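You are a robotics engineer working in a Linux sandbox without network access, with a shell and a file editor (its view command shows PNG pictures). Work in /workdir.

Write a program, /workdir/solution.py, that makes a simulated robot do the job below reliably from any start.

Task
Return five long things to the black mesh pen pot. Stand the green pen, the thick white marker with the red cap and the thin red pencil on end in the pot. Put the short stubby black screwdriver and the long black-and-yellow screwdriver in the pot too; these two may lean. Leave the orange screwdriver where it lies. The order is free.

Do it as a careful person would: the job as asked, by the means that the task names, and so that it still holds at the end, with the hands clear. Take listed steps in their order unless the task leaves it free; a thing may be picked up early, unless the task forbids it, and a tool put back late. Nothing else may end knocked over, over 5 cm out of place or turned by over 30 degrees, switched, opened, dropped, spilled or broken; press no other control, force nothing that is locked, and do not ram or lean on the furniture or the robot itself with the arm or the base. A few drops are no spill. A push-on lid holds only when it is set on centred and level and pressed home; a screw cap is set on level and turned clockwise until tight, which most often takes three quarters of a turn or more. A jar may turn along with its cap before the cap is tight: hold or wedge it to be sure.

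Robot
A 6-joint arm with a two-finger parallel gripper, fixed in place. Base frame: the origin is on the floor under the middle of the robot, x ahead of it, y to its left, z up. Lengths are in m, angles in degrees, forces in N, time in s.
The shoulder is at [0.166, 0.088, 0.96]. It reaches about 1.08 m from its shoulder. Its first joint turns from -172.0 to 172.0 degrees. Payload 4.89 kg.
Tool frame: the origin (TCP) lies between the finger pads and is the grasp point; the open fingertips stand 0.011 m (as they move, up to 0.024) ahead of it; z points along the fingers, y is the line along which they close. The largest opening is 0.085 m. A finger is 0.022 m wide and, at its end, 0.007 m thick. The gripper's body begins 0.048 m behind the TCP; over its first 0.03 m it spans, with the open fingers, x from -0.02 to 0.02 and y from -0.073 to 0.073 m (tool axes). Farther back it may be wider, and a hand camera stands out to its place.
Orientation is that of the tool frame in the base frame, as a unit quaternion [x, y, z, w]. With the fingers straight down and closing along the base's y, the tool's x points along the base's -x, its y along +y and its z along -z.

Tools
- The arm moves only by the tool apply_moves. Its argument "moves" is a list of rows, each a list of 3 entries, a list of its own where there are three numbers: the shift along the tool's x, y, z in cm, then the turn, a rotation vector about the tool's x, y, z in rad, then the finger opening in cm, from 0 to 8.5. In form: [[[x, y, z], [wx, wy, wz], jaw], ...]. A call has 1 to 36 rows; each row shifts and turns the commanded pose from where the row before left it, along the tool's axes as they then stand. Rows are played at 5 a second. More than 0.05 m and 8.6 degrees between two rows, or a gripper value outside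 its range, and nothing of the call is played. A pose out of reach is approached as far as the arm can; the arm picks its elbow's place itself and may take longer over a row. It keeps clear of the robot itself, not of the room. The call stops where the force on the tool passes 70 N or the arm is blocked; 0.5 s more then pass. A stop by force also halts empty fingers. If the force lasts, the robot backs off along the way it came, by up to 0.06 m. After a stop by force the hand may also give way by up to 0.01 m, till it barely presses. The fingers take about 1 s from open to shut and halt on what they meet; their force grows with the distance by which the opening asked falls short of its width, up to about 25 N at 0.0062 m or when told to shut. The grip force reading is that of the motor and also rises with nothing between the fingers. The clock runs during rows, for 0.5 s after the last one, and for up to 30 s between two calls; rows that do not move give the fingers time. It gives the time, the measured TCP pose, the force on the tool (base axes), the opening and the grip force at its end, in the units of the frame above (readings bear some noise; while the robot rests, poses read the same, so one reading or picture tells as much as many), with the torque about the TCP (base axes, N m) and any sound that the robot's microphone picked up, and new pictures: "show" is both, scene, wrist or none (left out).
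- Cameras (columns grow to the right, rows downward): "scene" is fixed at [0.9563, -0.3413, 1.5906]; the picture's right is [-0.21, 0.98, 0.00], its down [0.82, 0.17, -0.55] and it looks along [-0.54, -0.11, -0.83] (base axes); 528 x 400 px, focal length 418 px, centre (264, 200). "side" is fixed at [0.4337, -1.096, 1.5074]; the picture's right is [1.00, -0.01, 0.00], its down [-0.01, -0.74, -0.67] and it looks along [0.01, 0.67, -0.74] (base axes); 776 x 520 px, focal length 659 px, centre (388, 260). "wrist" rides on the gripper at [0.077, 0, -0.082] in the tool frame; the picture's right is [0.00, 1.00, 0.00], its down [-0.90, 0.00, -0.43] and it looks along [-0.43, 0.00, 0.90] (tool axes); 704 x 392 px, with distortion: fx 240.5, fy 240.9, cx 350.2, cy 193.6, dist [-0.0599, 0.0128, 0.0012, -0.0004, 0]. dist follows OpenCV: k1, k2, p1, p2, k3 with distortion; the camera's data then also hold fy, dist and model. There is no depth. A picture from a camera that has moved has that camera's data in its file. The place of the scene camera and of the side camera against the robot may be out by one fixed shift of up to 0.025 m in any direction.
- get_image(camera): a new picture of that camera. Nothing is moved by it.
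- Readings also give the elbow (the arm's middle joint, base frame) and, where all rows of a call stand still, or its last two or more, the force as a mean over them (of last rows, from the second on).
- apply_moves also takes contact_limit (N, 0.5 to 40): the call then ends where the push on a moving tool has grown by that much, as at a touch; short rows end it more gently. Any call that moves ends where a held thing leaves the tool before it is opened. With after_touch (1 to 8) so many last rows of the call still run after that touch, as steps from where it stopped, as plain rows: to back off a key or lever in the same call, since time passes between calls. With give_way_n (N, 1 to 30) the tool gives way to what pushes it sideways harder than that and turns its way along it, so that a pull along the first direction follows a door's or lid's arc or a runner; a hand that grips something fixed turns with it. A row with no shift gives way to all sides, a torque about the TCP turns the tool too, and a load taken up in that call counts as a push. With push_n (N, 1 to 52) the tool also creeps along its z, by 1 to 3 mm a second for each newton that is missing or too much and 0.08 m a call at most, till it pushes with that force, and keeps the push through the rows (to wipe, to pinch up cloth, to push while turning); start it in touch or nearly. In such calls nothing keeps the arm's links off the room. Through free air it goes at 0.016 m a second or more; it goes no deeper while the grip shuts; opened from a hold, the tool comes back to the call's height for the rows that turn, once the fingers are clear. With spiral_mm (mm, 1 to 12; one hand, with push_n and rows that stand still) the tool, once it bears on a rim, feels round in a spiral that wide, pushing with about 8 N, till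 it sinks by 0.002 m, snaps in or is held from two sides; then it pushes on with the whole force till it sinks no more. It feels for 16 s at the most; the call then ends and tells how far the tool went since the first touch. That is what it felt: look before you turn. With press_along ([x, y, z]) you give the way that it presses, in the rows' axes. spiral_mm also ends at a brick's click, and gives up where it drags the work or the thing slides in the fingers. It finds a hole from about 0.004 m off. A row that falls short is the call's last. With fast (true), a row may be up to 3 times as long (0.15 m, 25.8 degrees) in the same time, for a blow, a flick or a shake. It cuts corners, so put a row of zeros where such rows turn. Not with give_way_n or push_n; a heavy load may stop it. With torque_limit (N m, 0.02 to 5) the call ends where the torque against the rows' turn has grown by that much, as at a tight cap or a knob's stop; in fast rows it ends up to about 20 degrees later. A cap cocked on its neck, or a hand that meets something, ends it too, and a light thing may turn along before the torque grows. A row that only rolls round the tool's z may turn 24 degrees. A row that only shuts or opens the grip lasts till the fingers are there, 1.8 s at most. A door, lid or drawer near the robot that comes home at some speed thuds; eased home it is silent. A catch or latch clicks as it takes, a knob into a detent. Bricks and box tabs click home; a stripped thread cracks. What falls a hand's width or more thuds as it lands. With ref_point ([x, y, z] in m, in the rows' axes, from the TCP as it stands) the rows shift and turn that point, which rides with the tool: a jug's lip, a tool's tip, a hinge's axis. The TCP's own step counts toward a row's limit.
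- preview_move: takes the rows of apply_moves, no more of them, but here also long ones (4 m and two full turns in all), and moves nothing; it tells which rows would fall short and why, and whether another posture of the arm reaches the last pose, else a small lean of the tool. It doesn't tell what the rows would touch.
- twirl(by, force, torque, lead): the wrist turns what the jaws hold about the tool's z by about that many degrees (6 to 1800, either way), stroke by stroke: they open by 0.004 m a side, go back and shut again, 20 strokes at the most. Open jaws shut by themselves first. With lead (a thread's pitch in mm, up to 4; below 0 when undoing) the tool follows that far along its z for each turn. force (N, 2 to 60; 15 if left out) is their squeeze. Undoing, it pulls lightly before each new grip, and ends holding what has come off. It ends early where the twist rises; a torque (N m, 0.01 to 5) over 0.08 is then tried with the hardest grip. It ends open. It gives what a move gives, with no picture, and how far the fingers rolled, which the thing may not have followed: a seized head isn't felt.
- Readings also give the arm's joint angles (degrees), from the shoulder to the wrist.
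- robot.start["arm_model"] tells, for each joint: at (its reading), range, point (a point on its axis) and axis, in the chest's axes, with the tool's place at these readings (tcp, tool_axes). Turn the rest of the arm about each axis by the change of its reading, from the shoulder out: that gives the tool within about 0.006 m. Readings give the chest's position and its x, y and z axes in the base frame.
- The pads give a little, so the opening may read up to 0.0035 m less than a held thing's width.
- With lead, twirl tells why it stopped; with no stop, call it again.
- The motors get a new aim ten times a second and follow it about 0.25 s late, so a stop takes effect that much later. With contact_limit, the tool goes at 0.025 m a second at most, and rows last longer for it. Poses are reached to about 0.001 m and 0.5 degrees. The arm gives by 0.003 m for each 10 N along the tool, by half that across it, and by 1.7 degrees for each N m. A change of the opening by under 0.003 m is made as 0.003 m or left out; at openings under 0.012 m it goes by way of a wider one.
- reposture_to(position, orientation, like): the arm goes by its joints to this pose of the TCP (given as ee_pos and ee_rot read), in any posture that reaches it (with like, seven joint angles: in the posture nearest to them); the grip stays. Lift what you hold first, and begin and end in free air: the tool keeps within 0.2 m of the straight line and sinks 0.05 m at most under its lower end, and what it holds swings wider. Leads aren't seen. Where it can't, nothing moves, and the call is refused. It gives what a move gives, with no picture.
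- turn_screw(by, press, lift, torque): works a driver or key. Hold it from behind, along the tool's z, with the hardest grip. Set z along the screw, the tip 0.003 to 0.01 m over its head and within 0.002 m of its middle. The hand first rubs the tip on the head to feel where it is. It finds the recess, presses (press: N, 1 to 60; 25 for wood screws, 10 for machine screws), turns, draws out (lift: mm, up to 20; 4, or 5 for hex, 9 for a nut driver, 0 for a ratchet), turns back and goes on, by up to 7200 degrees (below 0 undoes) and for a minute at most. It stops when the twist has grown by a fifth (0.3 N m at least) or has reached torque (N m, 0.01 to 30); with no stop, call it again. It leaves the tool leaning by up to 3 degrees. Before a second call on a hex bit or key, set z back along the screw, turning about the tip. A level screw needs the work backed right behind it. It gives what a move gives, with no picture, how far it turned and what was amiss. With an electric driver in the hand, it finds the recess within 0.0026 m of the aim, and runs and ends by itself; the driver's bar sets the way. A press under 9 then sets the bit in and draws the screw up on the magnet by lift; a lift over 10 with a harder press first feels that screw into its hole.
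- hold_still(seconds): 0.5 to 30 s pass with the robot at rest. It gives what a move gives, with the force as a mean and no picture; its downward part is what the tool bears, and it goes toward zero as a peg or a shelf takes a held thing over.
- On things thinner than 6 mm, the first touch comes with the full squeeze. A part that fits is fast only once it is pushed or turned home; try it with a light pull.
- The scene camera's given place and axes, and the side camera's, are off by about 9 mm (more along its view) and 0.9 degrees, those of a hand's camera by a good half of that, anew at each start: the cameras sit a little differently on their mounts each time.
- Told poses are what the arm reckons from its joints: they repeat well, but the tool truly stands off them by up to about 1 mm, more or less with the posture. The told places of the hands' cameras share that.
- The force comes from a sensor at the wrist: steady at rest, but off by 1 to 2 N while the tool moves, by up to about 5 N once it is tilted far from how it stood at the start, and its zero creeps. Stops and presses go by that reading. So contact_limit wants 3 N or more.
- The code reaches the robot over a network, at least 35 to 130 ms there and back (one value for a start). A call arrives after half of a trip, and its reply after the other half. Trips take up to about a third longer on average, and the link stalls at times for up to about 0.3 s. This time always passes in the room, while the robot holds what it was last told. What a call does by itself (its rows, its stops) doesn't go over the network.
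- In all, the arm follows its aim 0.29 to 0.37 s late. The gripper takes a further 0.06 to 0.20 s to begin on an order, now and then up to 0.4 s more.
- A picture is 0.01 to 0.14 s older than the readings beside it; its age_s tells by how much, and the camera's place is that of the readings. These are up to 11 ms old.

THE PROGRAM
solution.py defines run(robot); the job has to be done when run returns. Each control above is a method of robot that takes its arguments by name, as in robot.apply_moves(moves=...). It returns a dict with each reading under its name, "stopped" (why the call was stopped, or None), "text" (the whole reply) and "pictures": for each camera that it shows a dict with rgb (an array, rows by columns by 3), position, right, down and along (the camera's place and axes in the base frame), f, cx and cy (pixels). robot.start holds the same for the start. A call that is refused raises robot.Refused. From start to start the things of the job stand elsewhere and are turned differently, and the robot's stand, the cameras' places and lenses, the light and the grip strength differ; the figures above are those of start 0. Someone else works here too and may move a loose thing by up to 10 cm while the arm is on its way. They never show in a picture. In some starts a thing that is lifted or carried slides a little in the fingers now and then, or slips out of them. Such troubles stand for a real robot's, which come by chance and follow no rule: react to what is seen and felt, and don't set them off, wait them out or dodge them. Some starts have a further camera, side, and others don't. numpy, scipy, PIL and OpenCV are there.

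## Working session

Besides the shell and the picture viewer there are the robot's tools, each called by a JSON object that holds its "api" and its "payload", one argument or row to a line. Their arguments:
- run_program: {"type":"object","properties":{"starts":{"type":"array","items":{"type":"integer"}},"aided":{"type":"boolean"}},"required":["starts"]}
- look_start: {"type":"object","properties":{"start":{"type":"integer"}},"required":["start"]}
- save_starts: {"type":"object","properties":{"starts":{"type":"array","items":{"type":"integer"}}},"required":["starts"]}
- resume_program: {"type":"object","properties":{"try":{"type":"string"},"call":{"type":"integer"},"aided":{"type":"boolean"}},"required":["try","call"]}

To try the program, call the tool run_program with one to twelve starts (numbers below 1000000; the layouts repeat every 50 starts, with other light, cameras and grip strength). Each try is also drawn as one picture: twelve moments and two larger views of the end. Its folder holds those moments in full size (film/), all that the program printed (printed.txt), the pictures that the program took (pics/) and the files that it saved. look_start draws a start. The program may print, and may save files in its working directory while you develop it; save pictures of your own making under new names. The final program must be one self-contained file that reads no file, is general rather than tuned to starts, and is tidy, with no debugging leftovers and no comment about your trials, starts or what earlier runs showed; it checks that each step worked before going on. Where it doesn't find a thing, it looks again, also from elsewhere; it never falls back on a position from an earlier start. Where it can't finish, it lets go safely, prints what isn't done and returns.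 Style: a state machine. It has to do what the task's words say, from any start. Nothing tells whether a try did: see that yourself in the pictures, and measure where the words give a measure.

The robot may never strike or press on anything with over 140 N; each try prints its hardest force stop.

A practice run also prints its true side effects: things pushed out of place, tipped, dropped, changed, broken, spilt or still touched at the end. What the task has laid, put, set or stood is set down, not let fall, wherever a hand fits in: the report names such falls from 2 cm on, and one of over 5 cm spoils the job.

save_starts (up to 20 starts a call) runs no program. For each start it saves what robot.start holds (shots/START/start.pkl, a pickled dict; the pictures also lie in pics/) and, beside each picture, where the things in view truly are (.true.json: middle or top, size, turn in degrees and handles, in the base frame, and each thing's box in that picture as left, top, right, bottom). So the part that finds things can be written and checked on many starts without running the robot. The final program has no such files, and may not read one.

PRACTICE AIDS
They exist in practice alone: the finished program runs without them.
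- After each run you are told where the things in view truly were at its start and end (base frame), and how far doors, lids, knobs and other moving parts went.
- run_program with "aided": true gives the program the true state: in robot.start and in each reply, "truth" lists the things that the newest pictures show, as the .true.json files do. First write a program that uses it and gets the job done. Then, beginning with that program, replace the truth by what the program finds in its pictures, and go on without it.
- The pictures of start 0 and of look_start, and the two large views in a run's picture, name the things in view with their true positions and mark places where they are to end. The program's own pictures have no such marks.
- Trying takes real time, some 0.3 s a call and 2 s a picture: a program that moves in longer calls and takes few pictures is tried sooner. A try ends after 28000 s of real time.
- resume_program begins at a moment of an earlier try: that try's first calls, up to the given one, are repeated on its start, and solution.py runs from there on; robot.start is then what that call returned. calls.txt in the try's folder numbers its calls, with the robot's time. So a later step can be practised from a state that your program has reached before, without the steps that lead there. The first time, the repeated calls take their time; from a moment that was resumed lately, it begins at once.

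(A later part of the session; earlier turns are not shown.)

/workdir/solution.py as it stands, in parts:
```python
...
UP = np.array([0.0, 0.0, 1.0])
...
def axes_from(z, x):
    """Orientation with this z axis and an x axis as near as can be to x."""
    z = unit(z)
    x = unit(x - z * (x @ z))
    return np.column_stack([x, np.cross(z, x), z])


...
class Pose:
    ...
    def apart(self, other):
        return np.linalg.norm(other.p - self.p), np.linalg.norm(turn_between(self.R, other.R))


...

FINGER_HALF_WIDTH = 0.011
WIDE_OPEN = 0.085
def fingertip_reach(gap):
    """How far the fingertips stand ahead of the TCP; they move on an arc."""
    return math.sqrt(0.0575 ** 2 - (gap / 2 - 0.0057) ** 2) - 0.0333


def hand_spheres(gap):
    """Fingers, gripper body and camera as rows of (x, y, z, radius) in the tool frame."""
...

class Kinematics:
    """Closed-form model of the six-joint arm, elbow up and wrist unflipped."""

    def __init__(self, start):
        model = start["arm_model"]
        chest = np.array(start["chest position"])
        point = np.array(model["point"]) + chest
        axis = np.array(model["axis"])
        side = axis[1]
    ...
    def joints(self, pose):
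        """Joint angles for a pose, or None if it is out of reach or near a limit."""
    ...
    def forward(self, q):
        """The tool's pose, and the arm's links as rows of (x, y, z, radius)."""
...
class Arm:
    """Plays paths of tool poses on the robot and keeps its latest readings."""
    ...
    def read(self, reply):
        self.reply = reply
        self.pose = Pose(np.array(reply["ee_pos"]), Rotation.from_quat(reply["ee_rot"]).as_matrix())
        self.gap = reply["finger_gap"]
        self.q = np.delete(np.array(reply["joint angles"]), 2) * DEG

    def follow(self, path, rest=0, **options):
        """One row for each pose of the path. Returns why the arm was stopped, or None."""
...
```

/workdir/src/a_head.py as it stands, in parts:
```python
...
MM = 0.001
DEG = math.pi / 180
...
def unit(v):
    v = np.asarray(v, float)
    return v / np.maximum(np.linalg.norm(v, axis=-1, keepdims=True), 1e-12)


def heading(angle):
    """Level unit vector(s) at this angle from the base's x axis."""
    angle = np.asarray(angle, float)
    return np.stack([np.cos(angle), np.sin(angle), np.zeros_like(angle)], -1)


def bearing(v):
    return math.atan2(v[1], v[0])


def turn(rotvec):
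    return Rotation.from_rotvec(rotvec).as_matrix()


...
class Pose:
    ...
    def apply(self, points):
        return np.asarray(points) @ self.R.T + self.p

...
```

View /workdir/dev/a.png

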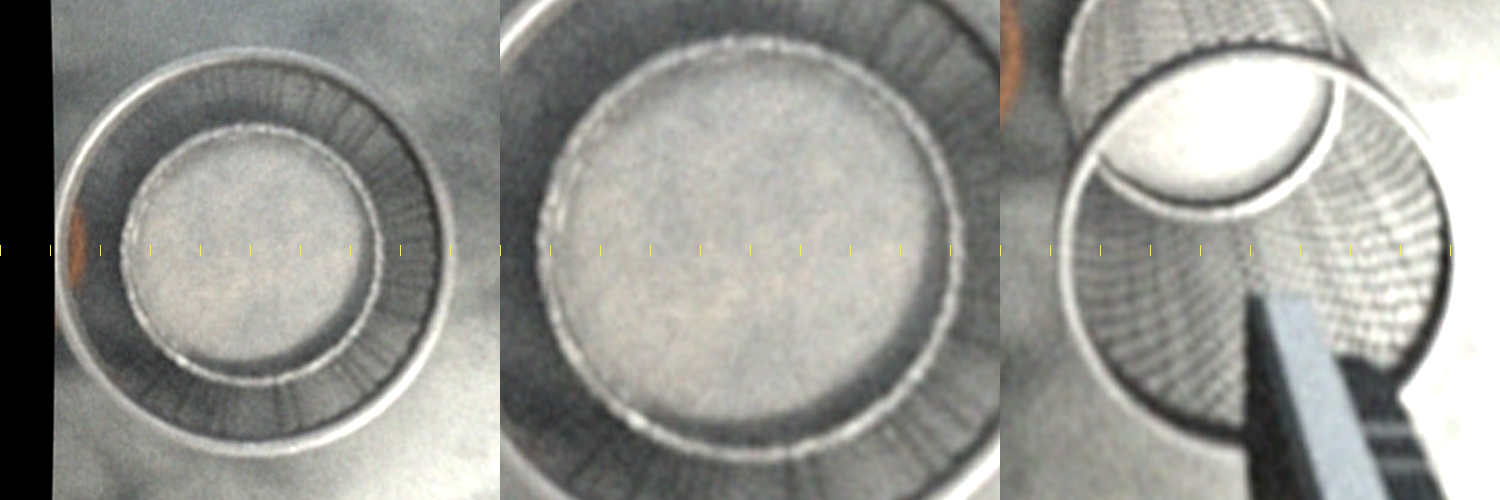

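View /workdir/dev/b.png

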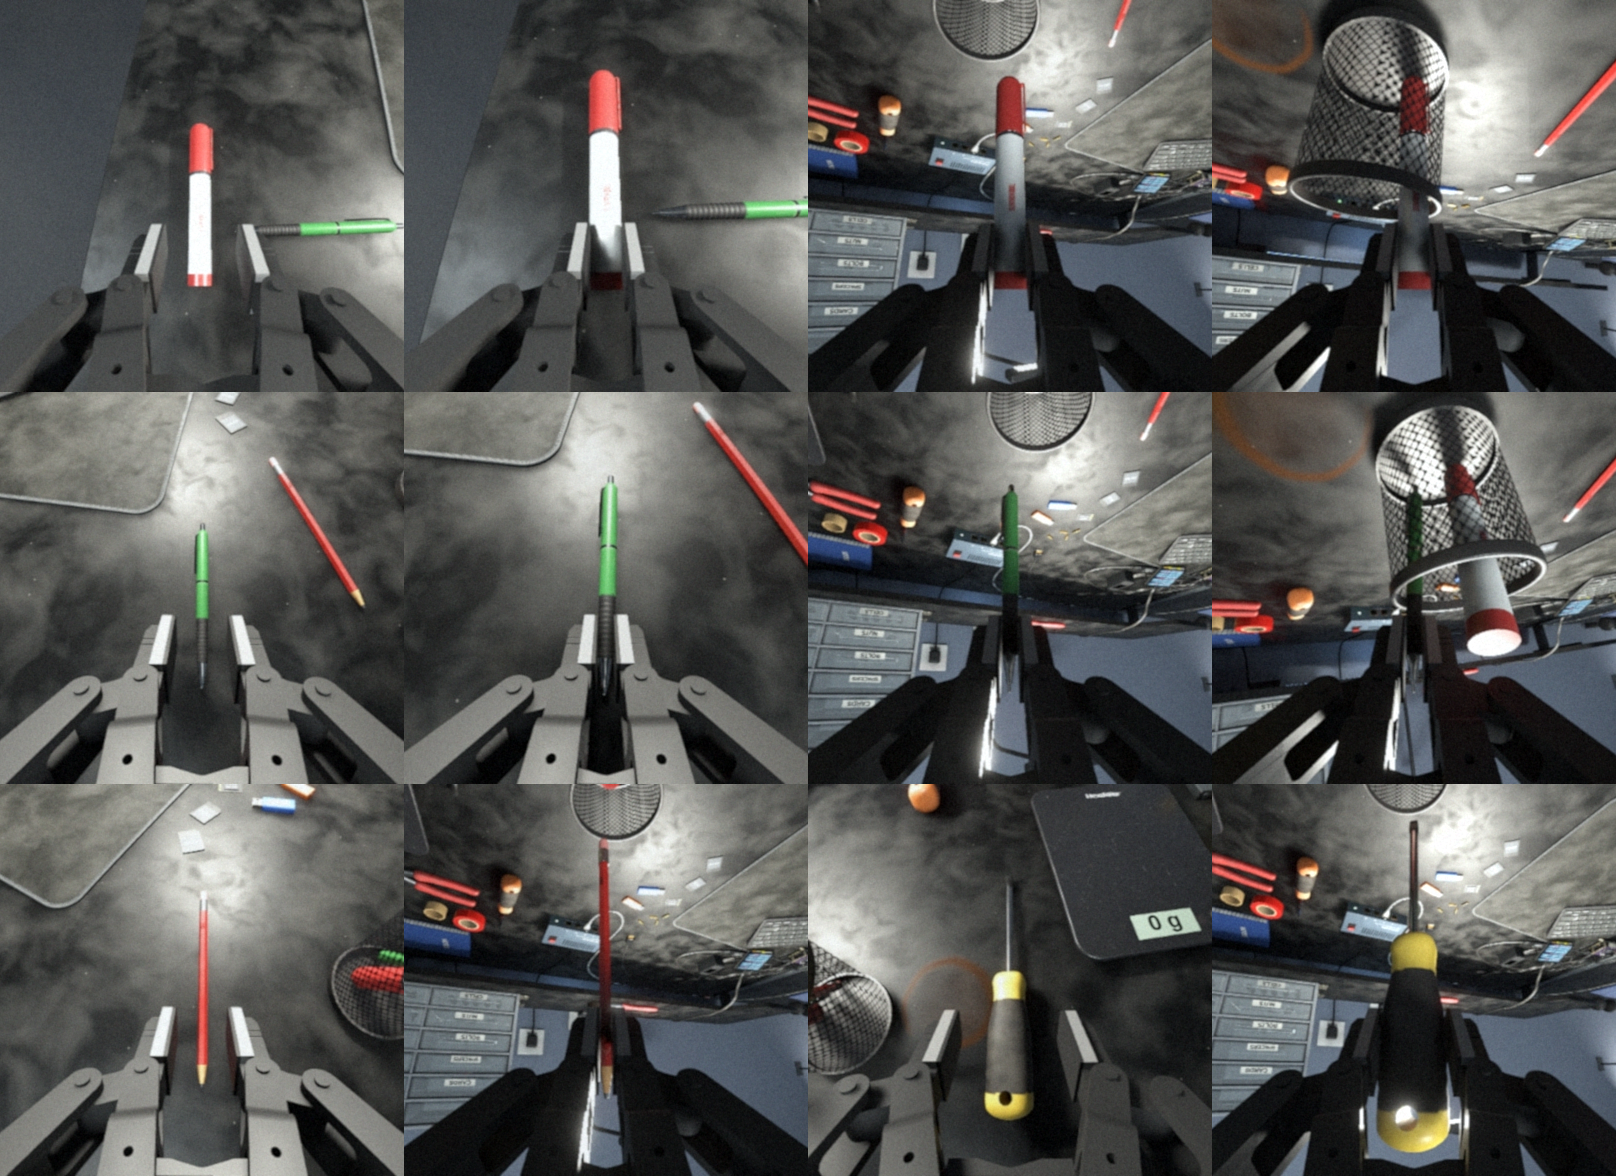

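```bash
cd /workdir; cat > src/b_things.py <<'E'
# ---------------------------------------------------------------- the things

LIGHT, RED, GREEN, YELLOW = range(4)

BENCH_HEIGHT = 0.75  # nominal; measured at the start
POT_HEIGHT = 0.098
POT_RADIUS = 0.040
POT_BORE = 0.0375
POT_FLOOR = 0.003


@dataclass(frozen=True)
class Kind:
    """A long thing. Its figures are in mm, along its axis from its middle."""
    name: str
    outline: tuple  # (place, radius)
    bands: tuple  # (from, to, colour)
    rest: float  # height of the axis when it lies
    balance: float  # place to hold it at when it is only moved
    grips: tuple  # (end that goes down, place of the fingertips)
    slants: tuple  # degrees between fingers and axis, best first
    slot: tuple  # its foot in the pot (ahead, left) and the bearing in degrees it leans to, or None

    @property
    def half(self):
        return self.outline[-1][0] * MM

    def radius(self, place):
        return np.interp(np.asarray(place) / MM, *zip(*self.outline)) * MM


STUBBY = Kind("stubby screwdriver",
              ((-47.5, 10), (-45, 14.5), (-39, 17), (-22, 16), (-7, 12.5), (3, 13), (6.4, 9), (6.5, 3),
               (40, 3), (47.5, 1)),
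              (), 16.5, -22, ((-1, 22),), (35, 40, 30), (18, 0, None))
MARKER = Kind("marker",
              ((-67.5, 8.5), (18, 8.7), (20, 9.3), (62, 9.2), (67.5, 5)),
              ((-67.5, -62, RED), (-62, 18, LIGHT), (20, 67, RED)),
              9.2, 0, ((-1, 42), (1, -42)), (45, 55, 65, 75), (-3, 14, 100))
PEN = Kind("pen",
           ((-71, 2.4), (-64.1, 2.4), (-64, 4), (-60, 5), (54, 4.8), (71, 0.8)),
           ((-64, -14, GREEN), (-12, 19, GREEN)),
           5.0, 0, ((-1, 38), (1, -42)), (45, 55, 65, 75), (0, -13, -95))
PENCIL = Kind("pencil",
              ((-86, 3.6), (70, 3.9), (86, 0.6)),
              ((-64, 71, RED),),
              3.6, 0, ((-1, 50), (1, -50)), (45, 55, 65, 75), (-8, -5, -150))
DRIVER = Kind("long screwdriver",
              ((-107, 6), (-103, 12.5), (-95, 16.3), (-50, 16), (-23, 12.3), (-6, 13), (2.9, 9), (3, 2.6),
               (107, 2.6)),
              ((-107, -92, YELLOW), (-23, 3, YELLOW)),
              15.5, -45, ((1, -52),), (45, 55, 65, 75), (-14, 3, 165))
KINDS = (STUBBY, MARKER, PEN, PENCIL, DRIVER)  # shortest first, so the hand always works above the rest


@dataclass
class Rod:
    """Where a long thing is, and how well the pictures bore that out."""
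    kind: Kind
    centre: np.ndarray
    axis: np.ndarray
    score: float = 0.0

    def at(self, place):
        return self.centre + np.asarray(place)[..., None] * self.axis

    def spheres(self):
        places = np.linspace(-self.kind.half, self.kind.half, 25)
        radii = np.minimum(self.kind.radius(places), np.maximum(self.kind.half - abs(places), 2 * MM))
        return np.column_stack([self.at(places), radii])

    def moved(self, pose):
        return Rod(self.kind, pose.apply(self.centre), pose.R @ self.axis, self.score)

    def seen_from(self, pose):
        return Rod(self.kind, pose.local(self.centre), self.axis @ pose.R, self.score)


E
python3 - <<'E'
s=open('/workdir/src/d_arm.py').read()
i=s.index('FINGER_HALF_WIDTH'); j=s.index('class Kinematics')
open('/workdir/src/b2_hand.py','w').write('# ---------------------------------------------------------------- the hand\n\n'+s[i:j])
open('/workdir/src/d_arm.py','w').write(s[:i].rstrip('\n')+'\n\n'+s[j:])
E
cat > src/c_view.py <<'E'
# ---------------------------------------------------------------- pictures

def colour_maps(rgb):
    """Per pixel: log brightness, and how red, green and yellow it is."""
    image = cv2.GaussianBlur(rgb.astype(np.float32), (0, 0), 0.7)
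    r, g, b = cv2.split(image)
    top = image.max(axis=2) + 15
    colours = [r - g - np.maximum(g - b, 0), g - np.maximum(r, b), np.minimum(r, g) - b - 1.5 * abs(r - g)]
    return cv2.merge([np.log(image.mean(axis=2) + 12)] + [np.maximum(c / top - 0.04, 0) for c in colours])


class View:
    """One picture, with its camera. For the hand camera, tool and gap say how the hand stood."""

    def __init__(self, picture, tool=None, gap=None):
        self.told = Pose(np.array(picture["position"]),
                         np.column_stack([picture["right"], picture["down"], picture["along"]]))
        self.camera = self.told
        self.tool = tool
        self.focal = np.array([picture["f"], picture.get("fy", picture["f"])])
        self.middle = np.array([picture["cx"], picture["cy"]])
        self.dist = np.array(picture.get("dist", np.zeros(5)), float)
        self.maps = colour_maps(picture["rgb"])
        self.clear = np.zeros(self.maps.shape[:2], np.float32)
        self.clear[2:-2, 2:-2] = 1
        if tool is not None:
            self.cover(hand_outline(gap, tool))

    def mount(self, error):
        """Correct the camera's told place by a shift and a turn along its own axes."""
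        self.camera = Pose(self.told.apply(error[:3]), self.told.R @ turn(error[3:6]))
        return self

    def cover(self, solids):
        """Mark what these convex solids hide."""
        for corners in solids:
            pixels = self.project(corners)
            cv2.fillConvexPoly(self.clear, cv2.convexHull(pixels[pixels[:, 0] > -900].astype(np.int32)), 0)

    def project(self, points):
        local = self.camera.local(points).astype(np.float32)
        depth = np.maximum(local[..., 2], 1e-4)
        x, y = local[..., 0] / depth, local[..., 1] / depth
        k1, k2, p1, p2, k3 = self.dist.tolist()
        r2 = np.minimum(x * x + y * y, 9)
        radial = 1 + r2 * (k1 + r2 * (k2 + r2 * k3))
        pixels = np.stack([x * radial + 2 * p1 * x * y + p2 * (r2 + 2 * x * x),
                           y * radial + 2 * p2 * x * y + p1 * (r2 + 2 * y * y)], -1)
        pixels = (pixels * self.focal + self.middle).astype(np.float32)
        pixels[r2 >= 9] = -1000
        return pixels

    def rays(self, pixels):
        """Directions, in the camera's axes, that these pixels look along."""
        matrix = np.array([[self.focal[0], 0, self.middle[0]], [0, self.focal[1], self.middle[1]], [0, 0, 1]])
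        flat = cv2.undistortPointsIter(np.asarray(pixels, float).reshape(-1, 1, 2), matrix, self.dist, None, None,
                                       (cv2.TERM_CRITERIA_COUNT, 20, 0))[:, 0]
        return np.column_stack([flat, np.ones(len(flat))])

    def on_level(self, rays, height):
        rays = rays @ self.camera.R.T
        return self.camera.p + rays * ((height - self.camera.p[2]) / np.minimum(rays[:, 2:], -0.05))

    def sample(self, points):
        """The colour maps at a two-dimensional array of points, and whether each is in sight."""
        pixels = self.project(points)
        return (cv2.remap(self.maps, pixels, None, cv2.INTER_LINEAR, borderMode=cv2.BORDER_REPLICATE),
                cv2.remap(self.clear, pixels, None, cv2.INTER_NEAREST))

    def pixel_size(self, point):
        return np.linalg.norm(point - self.camera.p, axis=-1) / self.focal[0]

    def sees(self, points):
        """The share of these points that is in sight."""
        return float(self.sample(np.atleast_2d(points)[None])[1].mean())


def level_grid(low, high, height, cell):
    x, y = np.meshgrid(np.arange(low[0], high[0], cell), np.arange(low[1], high[1], cell))
    return np.stack([x, y, np.full_like(x, height)], -1)


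def best_views(views, points, count):
    """The views that show these points best: near, from above and unhidden."""
    middle = np.mean(points, axis=0)

    def worth(view):
        steep = max(unit(view.camera.p - middle)[2], 0.3)
        return view.sees(points) ** 2 * steep / view.pixel_size(middle)

    return [view for view in sorted(views, key=worth, reverse=True)[:count] if view.sees(points) > 0.3]


def soft(x, scale):
    return x / np.sqrt(x * x + scale * scale)


def climb(score, spread, reaches=(3, 3, 3, 2, 2, 1.5, 1.2, 1.2, 1.2), tries=160):
    """Cross-entropy search round zero. score takes rows of offsets and a probe reach in pixels."""
    random = np.random.default_rng(0)
    spread = np.asarray(spread, float)
    mean, root = np.zeros(len(spread)), np.eye(len(spread))
    best = mean
    for reach in reaches:
        draws = mean + random.standard_normal((tries, len(spread))) @ root.T
        draws[0], draws[1] = mean, best
        scores = score(draws * spread, reach)
        order = np.argsort(-scores)[:tries // 8]
        best, mean = draws[order[0]], draws[order].mean(axis=0)
        root = np.linalg.cholesky(np.cov(draws[order].T) + 0.15 * root @ root.T)
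    return best * spread, float(scores[order[0]])


E
cat >> src/b2_hand.py <<'E'
def hand_outline(gap, tool):
    """Corner points of convex solids that hold the parts of the hand in the hand camera's sight."""
    tip, half = fingertip_reach(gap), gap / 2
    parts = [[(0.0125, half - 0.001, tip + 0.002), (0.0125, half + 0.011, tip + 0.002),
              (0.0125, half - 0.001, tip - 0.04), (0.0125, half + 0.016, tip - 0.04)],
             [(0.016, half - 0.001, tip - 0.033), (0.016, half + 0.033, tip - 0.041),
              (0.022, half - 0.001, tip - 0.05), (0.022, 0.004, -0.075), (0.022, 0.078, -0.062)],
             [(0.03, 0, -0.062), (0.03, 0.045, -0.062), (0.03, 0, -0.075), (0.03, 0.045, -0.075)]]
    return [tool.apply([(sx * x, sy * y, z) for x, y, z in part for sx in (-1, 1)])
            for part in parts for sy in (-1, 1)]


E
cat > src/c_view2.py <<'E'
# ---------------------------------------------------------------- finding the long things

EDGE_SCALE = np.array([0.16, 0.15, 0.12, 0.15], np.float32)


class Probes:
    """Pairs of points either side of a thing's outline and of the borders of its bands."""

    def __init__(self, kind):
        rows = []  # place, towards the camera, sideways, step along, step sideways, depth, map, signed, weight
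        for place in np.arange(-kind.half + 3 * MM, kind.half - MM, 4 * MM):
            r = float(kind.radius(place))
            if abs(kind.radius(place + MM) - kind.radius(place - MM)) > 2 * MM:
                continue
            colours = [c for low, high, c in kind.bands if low < place / MM < high]
            for side in (-1, 1):
                rows.append((place, 0, side * r, 0, side, r, colours[0], 1, 1) if colours else
                            (place, 0, side * r, 0, side, r, LIGHT, 0, 0.35 if kind.bands else 1))
        for low, high, colour in kind.bands:
            for place, way in ((low * MM, -1), (high * MM, 1)):
                if kind.half - abs(place) < 2 * MM:
                    continue
                r = float(kind.radius(place - way * 0.5 * MM))
                for angle in (-0.6, 0, 0.6):
                    rows.append((place, r * math.cos(angle), r * math.sin(angle), way, 0,
                                 (high - low) * MM / 2, colour, 1, 1.5))
        for way in (-1, 1):
            place = way * kind.half
            r = float(kind.radius(place))
            colours = [c for low, high, c in kind.bands if low <= (place - way * 2 * MM) / MM <= high]
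            for share in (-0.7, 0, 0.7) if r > 2 * MM else (0,):
                rows.append((place, 0, share * r, way, 0, 4 * MM, colours[0] if colours else LIGHT, bool(colours), 1))
        if kind is STUBBY:
            rows += [(5.5 * MM, 0, side * MM, 1, 0, 4 * MM, LIGHT, 0, 1) for side in (-9, -6.5, 6.5, 9)]
        table = np.array(rows, float)
        self.at, self.step, self.depth = table[:, :3], table[:, 3:5], table[:, 5]
        self.map, self.signed, self.weight = table[:, 6].astype(int), table[:, 7] > 0, table[:, 8]

    def contrast(self, view, centres, axes, reach):
        """For many poses at once: each pair's contrast, and whether it is in sight."""
        side = unit(np.cross(axes, view.camera.p - centres))
        frames = np.stack([axes, np.cross(side, axes), side], axis=1)
        step = reach * float(view.pixel_size(centres[0]))
        way = np.column_stack([self.step[:, 0], np.zeros(len(self.step)), self.step[:, 1]])
        pairs = np.vstack([self.at - way * np.minimum(step, self.depth)[:, None], self.at + way * step])
        values, clear = view.sample(centres[:, None] + pairs @ frames)
        count = len(self.at)
        index = np.arange(count)
        change = soft(values[:, index, self.map] - values[:, index + count, self.map], EDGE_SCALE[self.map])
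        return np.where(self.signed, change, abs(change)), clear[:, :count] * clear[:, count:]

    def score(self, views, centres, axes, reach):
        total = seen = 0
        for view in views:
            change, clear = self.contrast(view, centres, axes, reach)
            total, seen = total + change * clear, seen + clear
        return ((total + 0.1 * (seen == 0)) / np.maximum(seen, 1)) @ self.weight / self.weight.sum()


PROBES = {kind: Probes(kind) for kind in KINDS}


def fit_lying(rod, views, spread=(8 * MM, 4 * MM, 5 * DEG)):
    """The level pose near this one that fits the pictures best."""
    views = best_views(views, rod.spheres()[:, :3], 4)
    if not views:
        return Rod(rod.kind, rod.centre, rod.axis)
    angle = bearing(rod.axis)

    def poses(offsets):
        return (rod.centre + offsets[:, :1] * heading(angle) + offsets[:, 1:2] * heading(angle + math.pi / 2),
                heading(angle + offsets[:, 2]))

    best, score = climb(lambda offsets, reach: PROBES[rod.kind].score(views, *poses(offsets), reach), spread)
    centres, axes = poses(best[None])
    return Rod(rod.kind, centres[0], axes[0], score)


def guesses_by_colour(kind, views, bench):
    """Poses that put one of the thing's coloured bands on a patch of that colour."""
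    height = bench + kind.rest * MM
    bands = [band for band in kind.bands if band[2] != LIGHT and band[1] - band[0] > 10]
    guesses = []
    for view in views:
        patches = ((view.maps[..., bands[0][2]] > 0.13) & (view.clear > 0)).astype(np.uint8)
        count, labels, stats, _ = cv2.connectedComponentsWithStats(cv2.dilate(patches, np.ones((3, 3), np.uint8)))
        for label in range(1, count):
            if stats[label, cv2.CC_STAT_AREA] < 30:
                continue
            points = view.on_level(view.rays(np.argwhere((labels == label) & (patches > 0))[:, ::-1]), height)
            middle = points.mean(axis=0)
            if len(points) < 8 or np.linalg.norm(middle - view.camera.p) > 3 * (view.camera.p[2] - height):
                continue
            sizes, ways = np.linalg.eigh(np.cov(points[:, :2].T))
            if not (2.5 * MM) ** 2 < sizes[1] < (0.6 * kind.half) ** 2 or sizes[0] > (14 * MM) ** 2:
                continue
            turns = np.arange(0, 360, 180 if sizes[1] > 9 * sizes[0] else 6) * DEG
            places = [(low + high) * MM / 2 for low, high, _ in bands]
            places.append((bands[0][0] + bands[-1][1]) * MM / 2)
            axes = np.repeat(heading(bearing(ways[:, 1]) + turns), len(places), axis=0)
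            centres = middle - np.tile(places, len(turns))[:, None] * axes
            scores = PROBES[kind].score([view], centres, axes, 3)
            best = int(np.argmax(scores))
            guesses.append(Rod(kind, centres[best], axes[best], float(scores[best])))
    return guesses


class EdgeMap:
    """How sharp an edge of each direction the pictures show at each cell of a level plane."""
    CELL = 2 * MM
    WAYS = 12

    def __init__(self, views, low, high, height):
        self.grid = level_grid(low, high, height, self.CELL)
        total = np.zeros((self.WAYS,) + self.grid.shape[:2], np.float32)
        weights = np.zeros(self.grid.shape[:2], np.float32)
        for view in views:
            maps, clear = view.sample(self.grid)
            weight = (cv2.erode(clear, np.ones((3, 3))) * unit(view.camera.p - self.grid)[..., 2] ** 4)
            weight = weight.astype(np.float32)
            dx, dy = (cv2.Sobel(maps[..., LIGHT].copy(), -1, *order) / 4 for order in ((1, 0), (0, 1)))
            for way in range(self.WAYS):
                c, s = heading(way * math.pi / self.WAYS)[:2].tolist()
                total[way] += weight * (soft(abs(c * dx + s * dy), 0.16) - soft(abs(c * dy - s * dx), 0.16))
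            weights += weight
        self.edges = np.array([cv2.GaussianBlur(layer, (0, 0), 0.7) for layer in total / (weights + 0.3)])

    def match(self, offsets, normals):
        """Mean edge strength along an outline (offsets and their normals' bearings), at every cell."""
        cells = np.round(offsets[:, :2] / self.CELL).astype(int)
        pad = int(abs(cells).max())
        edges = np.pad(self.edges, ((0, 0), (pad, pad), (pad, pad)))
        rows, columns = self.grid.shape[:2]
        total = np.zeros((rows, columns), np.float32)
        for (x, y), way in zip(cells + pad, np.round(normals / math.pi * self.WAYS).astype(int) % self.WAYS):
            total += edges[way, y:y + rows, x:x + columns]
        return total / len(cells)


def peaks(scores, count, apart):
    """Cells of the highest scores, no two within so many cells."""
    scores, found = scores.copy(), []
    for _ in range(count):
        row, column = np.unravel_index(np.argmax(scores), scores.shape)
        found.append((row, column))
        cv2.circle(scores, (int(column), int(row)), apart, -1.0, -1)
    return found


def guesses_by_outline(kind, views, bench, low, high):
    """Poses at which the pictures' edges follow the thing's outline."""
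    edges, probes = EdgeMap(views, low, high, bench + kind.rest * MM), PROBES[kind]
    angles = np.arange(0, 360, 7.5) * DEG
    scores = np.array([edges.match(probes.at[:, :1] * heading(a) + probes.at[:, 2:] * heading(a + math.pi / 2),
                                   a + abs(probes.step[:, 1]) * math.pi / 2) for a in angles])
    best, which = scores.max(axis=0), scores.argmax(axis=0)
    return [Rod(kind, edges.grid[cell], heading(angles[which[cell]]), float(best[cell]))
            for cell in peaks(best, 14, 12)]


E
cat > dev/load.py <<'E'
import glob,pickle,json,sys,time
import numpy as np
for _f in sorted(glob.glob('/workdir/src/*.py')): exec(compile(open(_f).read(),_f,'exec'))
TN={'stubby screwdriver':'stubby screwdriver','marker':'marker pen','pen':'pen','pencil':'pencil','long screwdriver':'flat screwdriver'}
def truth_of(i):
    T={}
    for f in glob.glob(f'/workdir/shots/{i}/pics/*.true.json'):
        for t in json.load(open(f))['things']: T[t['name']]=t
    return T
def start_of(i): return pickle.load(open(f'/workdir/shots/{i}/start.pkl','rb'))
E
mv src/b2_hand.py src/b_things2.py; ls src
cat > dev/t_fixed.py <<'E'
exec(open('/workdir/dev/load.py').read())
for i in range(40):
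    d=start_of(i); T=truth_of(i); s=''
    for cam in ('scene','side'):
        v=View(d['pictures'][cam]); s+=' |'
        for k in KINDS[1:]:
            g=sorted(guesses_by_colour(k,[v],0.75),key=lambda r:-r.score)[:3]
            g=sorted([fit_lying(r,[v]) for r in g],key=lambda r:-r.score)
            if not g: s+='      --      '; continue
            e=np.linalg.norm(g[0].centre-T[TN[k.name]]['centre'])
            s+=' %.2f(%.2f)%4d'%(g[0].score,g[1].score if len(g)>1 else 0,e*1000)
    print(i,s)
E
time python3 dev/t_fixed.py
```

```text
a_head.py
b_things.py
b_things2.py
c_view.py
c_view2.py
d_arm.py
0  | 0.76(0.66)   5 0.71(0.51)   2 0.78(0.43)   1 0.72(0.70)   5 | 0.83(0.64)  23 0.71(0.00)  20 0.87(0.20)  19 0.64(0.64)  19
1  | 0.82(0.66)   7 0.64(0.00)   6 0.87(0.19)   9 0.61(0.61)   9 | 0.88(0.51)  26 0.70(0.49)  26 0.77(0.42)  31 0.60(0.59)  32
2  | 0.86(0.40)  27 0.71(0.54)  26 0.86(0.27)  32 0.62(0.62)  26 | 0.86(0.67)   9 0.61(0.21)  12 0.87(0.56)   7 0.58(0.57)  11
3  | 0.91(0.70)  40 0.57(0.00)  53 0.68(0.27)  36 0.63(0.63)  40 | 0.80(0.71)   2 0.62(0.00)   4 0.83(0.31)   4 0.68(0.42)   2
4  | 0.64(0.63)   6 0.64(0.56)   5 0.72(0.27)   5 0.58(0.47)  11 | 0.85(0.20)  40 0.63(0.00)  43 0.85(0.22)  35 0.58(0.58)  26
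5  | 0.70(0.61)  14 0.73(0.35)  15 0.82(0.24)  18 0.50(0.44)  47 | 0.77(0.27)  32 0.66(0.00)  42 0.83(0.29)  34 0.63(0.63)  18
6  | 0.86(0.64)   2 0.62(0.61)   4 0.60(0.38)   2 0.58(0.58)  16 | 0.85(0.19)  12 0.63(0.00)  13 0.82(0.30)  13 0.59(0.59)   4
7  | 0.75(0.70)  45 0.72(0.00)  42 0.80(0.28)  40 0.70(0.70)  29 | 0.91(0.69)   9 0.76(0.48)   8 0.87(0.41)   8 0.64(0.57)   7
8  | 0.79(0.67)  31 0.31(0.00)  29 0.69(0.19)  31 0.55(0.00)  25 | 0.65(0.64)  43 0.67(0.53)1747 0.84(0.58)   6 0.57(0.41)1130
9  | 0.89(0.22)  20 0.69(0.00)  19 0.89(0.19)  29 0.64(0.64)  25 | 0.77(0.66)  18 0.71(0.53)  14 0.84(0.54)  18 0.77(0.48)  19
10  | 0.81(0.71)  15 0.59(0.33)  13 0.73(0.24)  13 0.69(0.68)  14 | 0.86(0.68)  13 0.75(0.66)1784 0.88(0.40)  20 0.72(0.72)  17
11  | 0.84(0.64)   8 0.68(0.00)   9 0.85(0.31)   9 0.71(0.71)  15 | 0.81(0.64)   6 0.71(0.00)   6 0.87(0.41)   4 0.75(0.53)  12
12  | 0.78(0.68)  13 0.54(0.00)  10 0.87(0.25)   8 0.71(0.71)   9 | 0.83(0.64)  18 0.58(0.00)  20 0.85(0.16)  17 0.69(0.69)  13
13  | 0.76(0.59)  11 0.73(0.70)1676 0.70(0.38)  33 0.53(0.41)1157 | 0.77(0.54)  22 0.61(0.22)  22 0.88(0.47)  28 0.54(0.54)  19
14  | 0.84(0.21)  18 0.72(0.00)  25 0.88(0.25)  13 0.67(0.67)  10 | 0.74(0.64)  16 0.69(0.00)  11 0.73(0.35)  21 0.61(0.61)  18
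15  | 0.77(0.65)  11 0.65(0.00)  16 0.84(0.53)   8 0.71(0.71)  10 | 0.76(0.68)  32 0.71(0.68)1998 0.75(0.60)  38 0.64(0.64)  43
16  | 0.78(0.69)  37 0.59(0.00)  42 0.64(0.40)  30 0.62(0.62)  20 | 0.78(0.62)   5 0.67(0.53)   7 0.60(0.24)  11 0.55(0.44)   3
17  | 0.82(0.60)   8 0.55(0.54)  10 0.87(0.32)   5 0.55(0.55)  21 | 0.79(0.64)   2 0.62(0.00)   5 0.84(0.39)  14 0.42(0.42)   8
18  | 0.78(0.67)  14 0.60(0.00)  14 0.85(0.24)  18 0.70(0.39)  14 | 0.69(0.63)  14 0.67(0.47)  13 0.82(0.53)  18 0.52(0.50) 460
19  | 0.89(0.49)  16 0.73(0.00)  24 0.86(0.30)  25 0.75(0.75)  29 | 0.84(0.37)  36 0.59(0.00)  30 0.59(0.45)  26 0.61(0.61)  13
20  | 0.75(0.71)  24 0.63(0.00)  25 0.63(0.22)  22 0.65(0.65)  24 | 0.75(0.61)  25 0.67(0.46)  23 0.85(0.29)  34 0.60(0.49)  31
21  | 0.82(0.67)  13 0.70(0.44)  11 0.79(0.29)  15 0.64(0.64)  18 | 0.83(0.68)  37 0.58(0.00)  30 0.81(0.39)  34 0.68(0.68)  28
22  | 0.49(0.43)  42 0.70(0.59)  12 0.61(0.34)  15 0.51(0.48) 485 | 0.73(0.62)   5 0.68(0.00)   5 0.86(0.15)  11 0.55(0.41)  12
23  | 0.71(0.68)  22 0.66(0.00)  21 0.79(0.22)  26 0.78(0.78)  15 | 0.79(0.65)  16 0.69(0.00)  18 0.90(0.51)  11 0.72(0.72)   1
24  | 0.74(0.68)  16 0.65(0.29)  23 0.58(0.33)  17 0.60(0.49)   7 | 0.73(0.59)   8 0.40(0.40)   7 0.66(0.26)  11 0.56(0.56)   7
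25  | 0.81(0.67)  23 0.60(0.00)  29 0.85(0.25)  17 0.67(0.67)  20 | 0.73(0.70)   3 0.74(0.69)   6 0.75(0.44)   4 0.57(0.55)1169
26  | 0.84(0.67)  13 0.57(0.00)  21 0.87(0.57)   9 0.67(0.67)   4 | 0.86(0.69)  12 0.61(0.58)  13 0.59(0.32)  17 0.64(0.64)   5
27  | 0.69(0.34)  15 0.64(0.00)  17 0.85(0.16)  16 0.59(0.41)  14 | 0.59(0.58)  14 0.62(0.60)  63 0.61(0.49) 701 0.48(0.44)  51
28  | 0.80(0.65)  21 0.71(0.51)  19 0.81(0.64)  27 0.68(0.68)  26 | 0.89(0.68)   9 0.67(0.00)  15 0.90(0.60)  10 0.69(0.69)   7
29  | 0.86(0.69)  13 0.68(0.00)  13 0.72(0.30)   4 0.68(0.68)   9 | 0.84(0.66)  12 0.71(0.00)  12 0.79(0.51)  23 0.67(0.63)  28
30  | 0.79(0.66)  25 0.52(0.34)  30 0.85(0.26)  30 0.67(0.67)  26 | 0.81(0.71)  14 0.61(0.00)  16 0.80(0.38)  11 0.64(0.00)  12
31  | 0.85(0.69)   4 0.68(0.00)   3 0.87(0.52)   2 0.62(0.62)   8 | 0.86(0.66)  14 0.71(0.46)  12 0.77(0.32)  17 0.64(0.64)  11
32  | 0.81(0.67)   7 0.62(0.51)   2 0.82(0.48)  10 0.70(0.69)  13 | 0.83(0.21)  39 0.56(0.00)  45 0.89(0.22)  30 0.72(0.48)  24
33  | 0.81(0.70)   7 0.64(0.00)  18 0.73(0.20)  18 0.69(0.68)   7 | 0.72(0.64)  18 0.70(0.58)  17 0.75(0.31)  15 0.65(0.65)  22
34  | 0.86(0.67)  18 0.69(0.00)  15 0.88(0.56)  17 0.69(0.69)  22 | 0.83(0.67)  33 0.69(0.51)  31 0.78(0.51)  34 0.61(0.61)  33
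35  | 0.79(0.65)  10 0.63(0.00)   9 0.86(0.27)  18 0.64(0.64)  16 | 0.76(0.68)  10 0.62(0.59)1104 0.80(0.33)  17 0.60(0.60)  12
36  | 0.82(0.66)  17 0.68(0.00)  17 0.82(0.22)  16 0.67(0.67)  29 | 0.90(0.34)  18 0.77(0.00)  16 0.87(0.57)  15 0.68(0.68)  11
37  | 0.87(0.69)  27 0.70(0.57)  21 0.69(0.40)  45 0.56(0.56)  38 | 0.82(0.71)  20 0.69(0.00)  24 0.91(0.61)  19 0.59(0.59)  15
38  | 0.76(0.38)  26 0.57(0.47)1460 0.84(0.40)  29 0.63(0.53)  22 | 0.76(0.65)   7 0.71(0.55)   5 0.73(0.40)  14 0.64(0.64)   7
39  | 0.79(0.68)  43 0.67(0.24)  41 0.84(0.27)  36 0.59(0.59)  31 | 0.83(0.70)  22 0.80(0.52)  19 0.87(0.54)  20 0.74(0.74)  23
real	0m20.195s
user	0m19.822s
sys	0m0.438s
```

```bash
cd /workdir; cat > src/e_room.py <<'E'
# ---------------------------------------------------------------- the room

CLUTTER_HEIGHT = 0.04  # what else lies about near the job is no taller
STRAY = 0.1  # someone else may have moved a thing this far
STAND_MIDDLE, STAND_HALF, STAND_DROP = np.array([0.025, 0.0]), np.array([0.155, 0.18]), 0.163


def place_spheres(spheres, pose):
    return np.column_stack([pose.apply(spheres[:, :3]), spheres[:, 3]])


def gap_between(a, b):
    """Least distance between two sets of spheres."""
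    return float((np.linalg.norm(a[:, None, :3] - b[None, :, :3], axis=2) - a[:, None, 3] - b[None, :, 3]).min())


class Room:
    """What is known to stand where, and how clear of it a pose keeps."""

    def __init__(self, kin):
        self.kin = kin
        self.bench = BENCH_HEIGHT
        self.pot = None  # middle of its underside
        self.lying = {}
        self.potted = {}

    def pot_gap(self, spheres, hollow=False):
        if self.pot is None:
            return 1.0
        local = spheres[:, :3] - self.pot
        radius = np.hypot(local[:, 0], local[:, 1])
        sideways = np.maximum(radius - POT_RADIUS, POT_BORE - radius if hollow else 0)
        return float((np.hypot(np.maximum(sideways, 0), np.maximum(local[:, 2] - POT_HEIGHT, 0)) - spheres[:, 3]).min())

    def things_gap(self, spheres, skip=None):
        rods = [rod for kind, rod in {**self.lying, **self.potted}.items() if kind is not skip]
        return min([gap_between(spheres, rod.spheres()) for rod in rods], default=1.0)

    def stand_gap(self, spheres):
        beside = np.linalg.norm(np.maximum(abs(spheres[:, :2] - STAND_MIDDLE) - STAND_HALF, 0), axis=1)
        plate = np.hypot(beside, np.maximum(spheres[:, 2] - (self.kin.base[2] - STAND_DROP), 0))
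        local = spheres[:, :3] - self.kin.base
        column = np.hypot(np.hypot(local[:, 0], local[:, 1]), np.maximum(local[:, 2], 0)) - 0.08
        return float((np.minimum(plate, column) - spheres[:, 3]).min())

    def arm_fits(self, pose):
        q = self.kin.joints(pose)
        if q is None:
            return False
        links = self.kin.forward(q)[1]
        return bool((links[:, 2] - links[:, 3]).min() > self.bench + CLUTTER_HEIGHT and self.stand_gap(links) > 0.025
                    and min(self.pot_gap(links), self.things_gap(links)) > 0.015)

    def hand_gap(self, pose, opening, skip=None, hollow=False):
        hand = place_spheres(hand_spheres(opening), pose)
        return min(self.pot_gap(hand, hollow), self.things_gap(hand, skip))

    def pot_top(self):
        return max([self.bench + POT_HEIGHT] + [rod.spheres()[:, 2].max() for rod in self.potted.values()])

    def headroom(self, spheres):
        """How far these spheres are above where anything could be in their way."""
        near = True if self.pot is None else (np.linalg.norm(spheres[:, :2] - self.pot[:2], axis=1) - spheres[:, 3]
                                              < POT_RADIUS + STRAY)
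        floor = np.where(near, self.pot_top() + 0.02, self.bench + CLUTTER_HEIGHT + 0.02)
        return float((spheres[:, 2] - spheres[:, 3] - floor).min())

    def swing(self, start, goal, load):
        """A path through joint space between two postures, arched over whatever is in the way.

        load holds the spheres of the hand and of what it carries. The path comes in rows of a playable size.
        """
        count = max(2, int(abs(goal - start).max() / (3 * DEG)) + 2)
        line = np.linspace(start, goal, count)
        rise = np.array([0, -1, 0, -1, 0, 0])
        need = np.zeros(count)
        for i, q in enumerate(line):
            for need[i] in np.arange(0, 40, 1.0) * DEG:
                pose, links = self.kin.forward(q + need[i] * rise)
                spheres = np.vstack([links, place_spheres(load, pose)])
                if self.headroom(spheres) >= 0 and self.stand_gap(spheres) > 0.02:
                    break
        steps = abs(np.arange(count)[:, None] - np.arange(count))
        arch = np.maximum((need - 0.7 * DEG * steps).max(axis=1), 0)
        corners = np.vstack([start, line + arch[:, None] * rise, goal])
        path, last = [], self.kin.forward(start)[0]
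        for a, b in zip(corners, corners[1:]):
            for q in np.linspace(a, b, int(abs(b - a).max() / (0.4 * DEG)) + 2)[1:]:
                pose = self.kin.forward(q)[0]
                distance, angle = last.apart(pose)
                if distance > 0.03 or angle > 6.5 * DEG:
                    path.append(pose)
                    last = pose
        return path + [self.kin.forward(goal)[0]]


E
cat > dev/exp3.py <<'E'
import pickle
def run(robot):
    arm=Arm(robot); room=Room(arm.kin); LOG=[]
    lens=arm.pose.local(robot.start['pictures']['wrist']['position'])
    pts=[]
    for cam,p in robot.start['pictures'].items():
        if cam=='wrist': continue
        v=View(p); aim=v.on_level(np.array([[0,0,1.]]),0.75)[0]
        for k in KINDS[1:]:
            g=sorted([r for r in guesses_by_colour(k,[v],0.75) if np.linalg.norm(r.centre-aim)<0.7],key=lambda r:-r.score)[:3]
            g=sorted([fit_lying(r,[v]) for r in g],key=lambda r:-r.score)
            if g and g[0].score>0.5: pts.append(g[0].centre)
    centre=np.median(pts,axis=0); centre[2]=0.75
    print('centre',centre)
    def look_pose(target,dist,twist,slant):
        out=bearing(target-arm.kin.base)
        for sl in (slant,15,25,35,45):
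            for tw in (twist,twist/2,0):
                a=out+tw*DEG
                d=math.sin(sl*DEG)*heading(a)-math.cos(sl*DEG)*UP
                R=axes_from(d,-heading(a)-UP*math.tan(sl*DEG))@turn([0,8*DEG,0])
                P=Pose(target-dist*d-R@lens,R)
                if room.arm_fits(P): return P
    def shot(P,tag):
        q=arm.kin.joints(P); st=arm.follow(room.swing(arm.q,q,hand_spheres(arm.opening)),rest=1,show='wrist')
        print(tag,st,[k for k in arm.reply if 'reach' in k],np.round(arm.pose.apart(P),4))
        LOG.append(dict(tag=tag,pic=arm.reply['pictures']['wrist'],p=arm.pose.p,R=arm.pose.R,gap=arm.gap,truth=arm.reply.get('truth')))
    out=bearing(centre-arm.kin.base)
    spots=[centre+0.24*heading(out+k*60*DEG+30*DEG) for k in range(6)]
    for i,s in enumerate(spots):
        P=look_pose(s,0.36,(-45,45)[i%2],0)
        if P: shot(P,'ring')
    for tw,sl,dist in ((-80,30,0.3),(0,0,0.28),(80,30,0.3)):
        P=look_pose(centre,dist,tw,sl)
        if P: shot(P,'mid')
    pickle.dump(dict(log=LOG,centre=centre,start=robot.start),open('log.pkl','wb'))
E
cat src/*.py dev/exp3.py > solution.py
```

```text
(no output)
```

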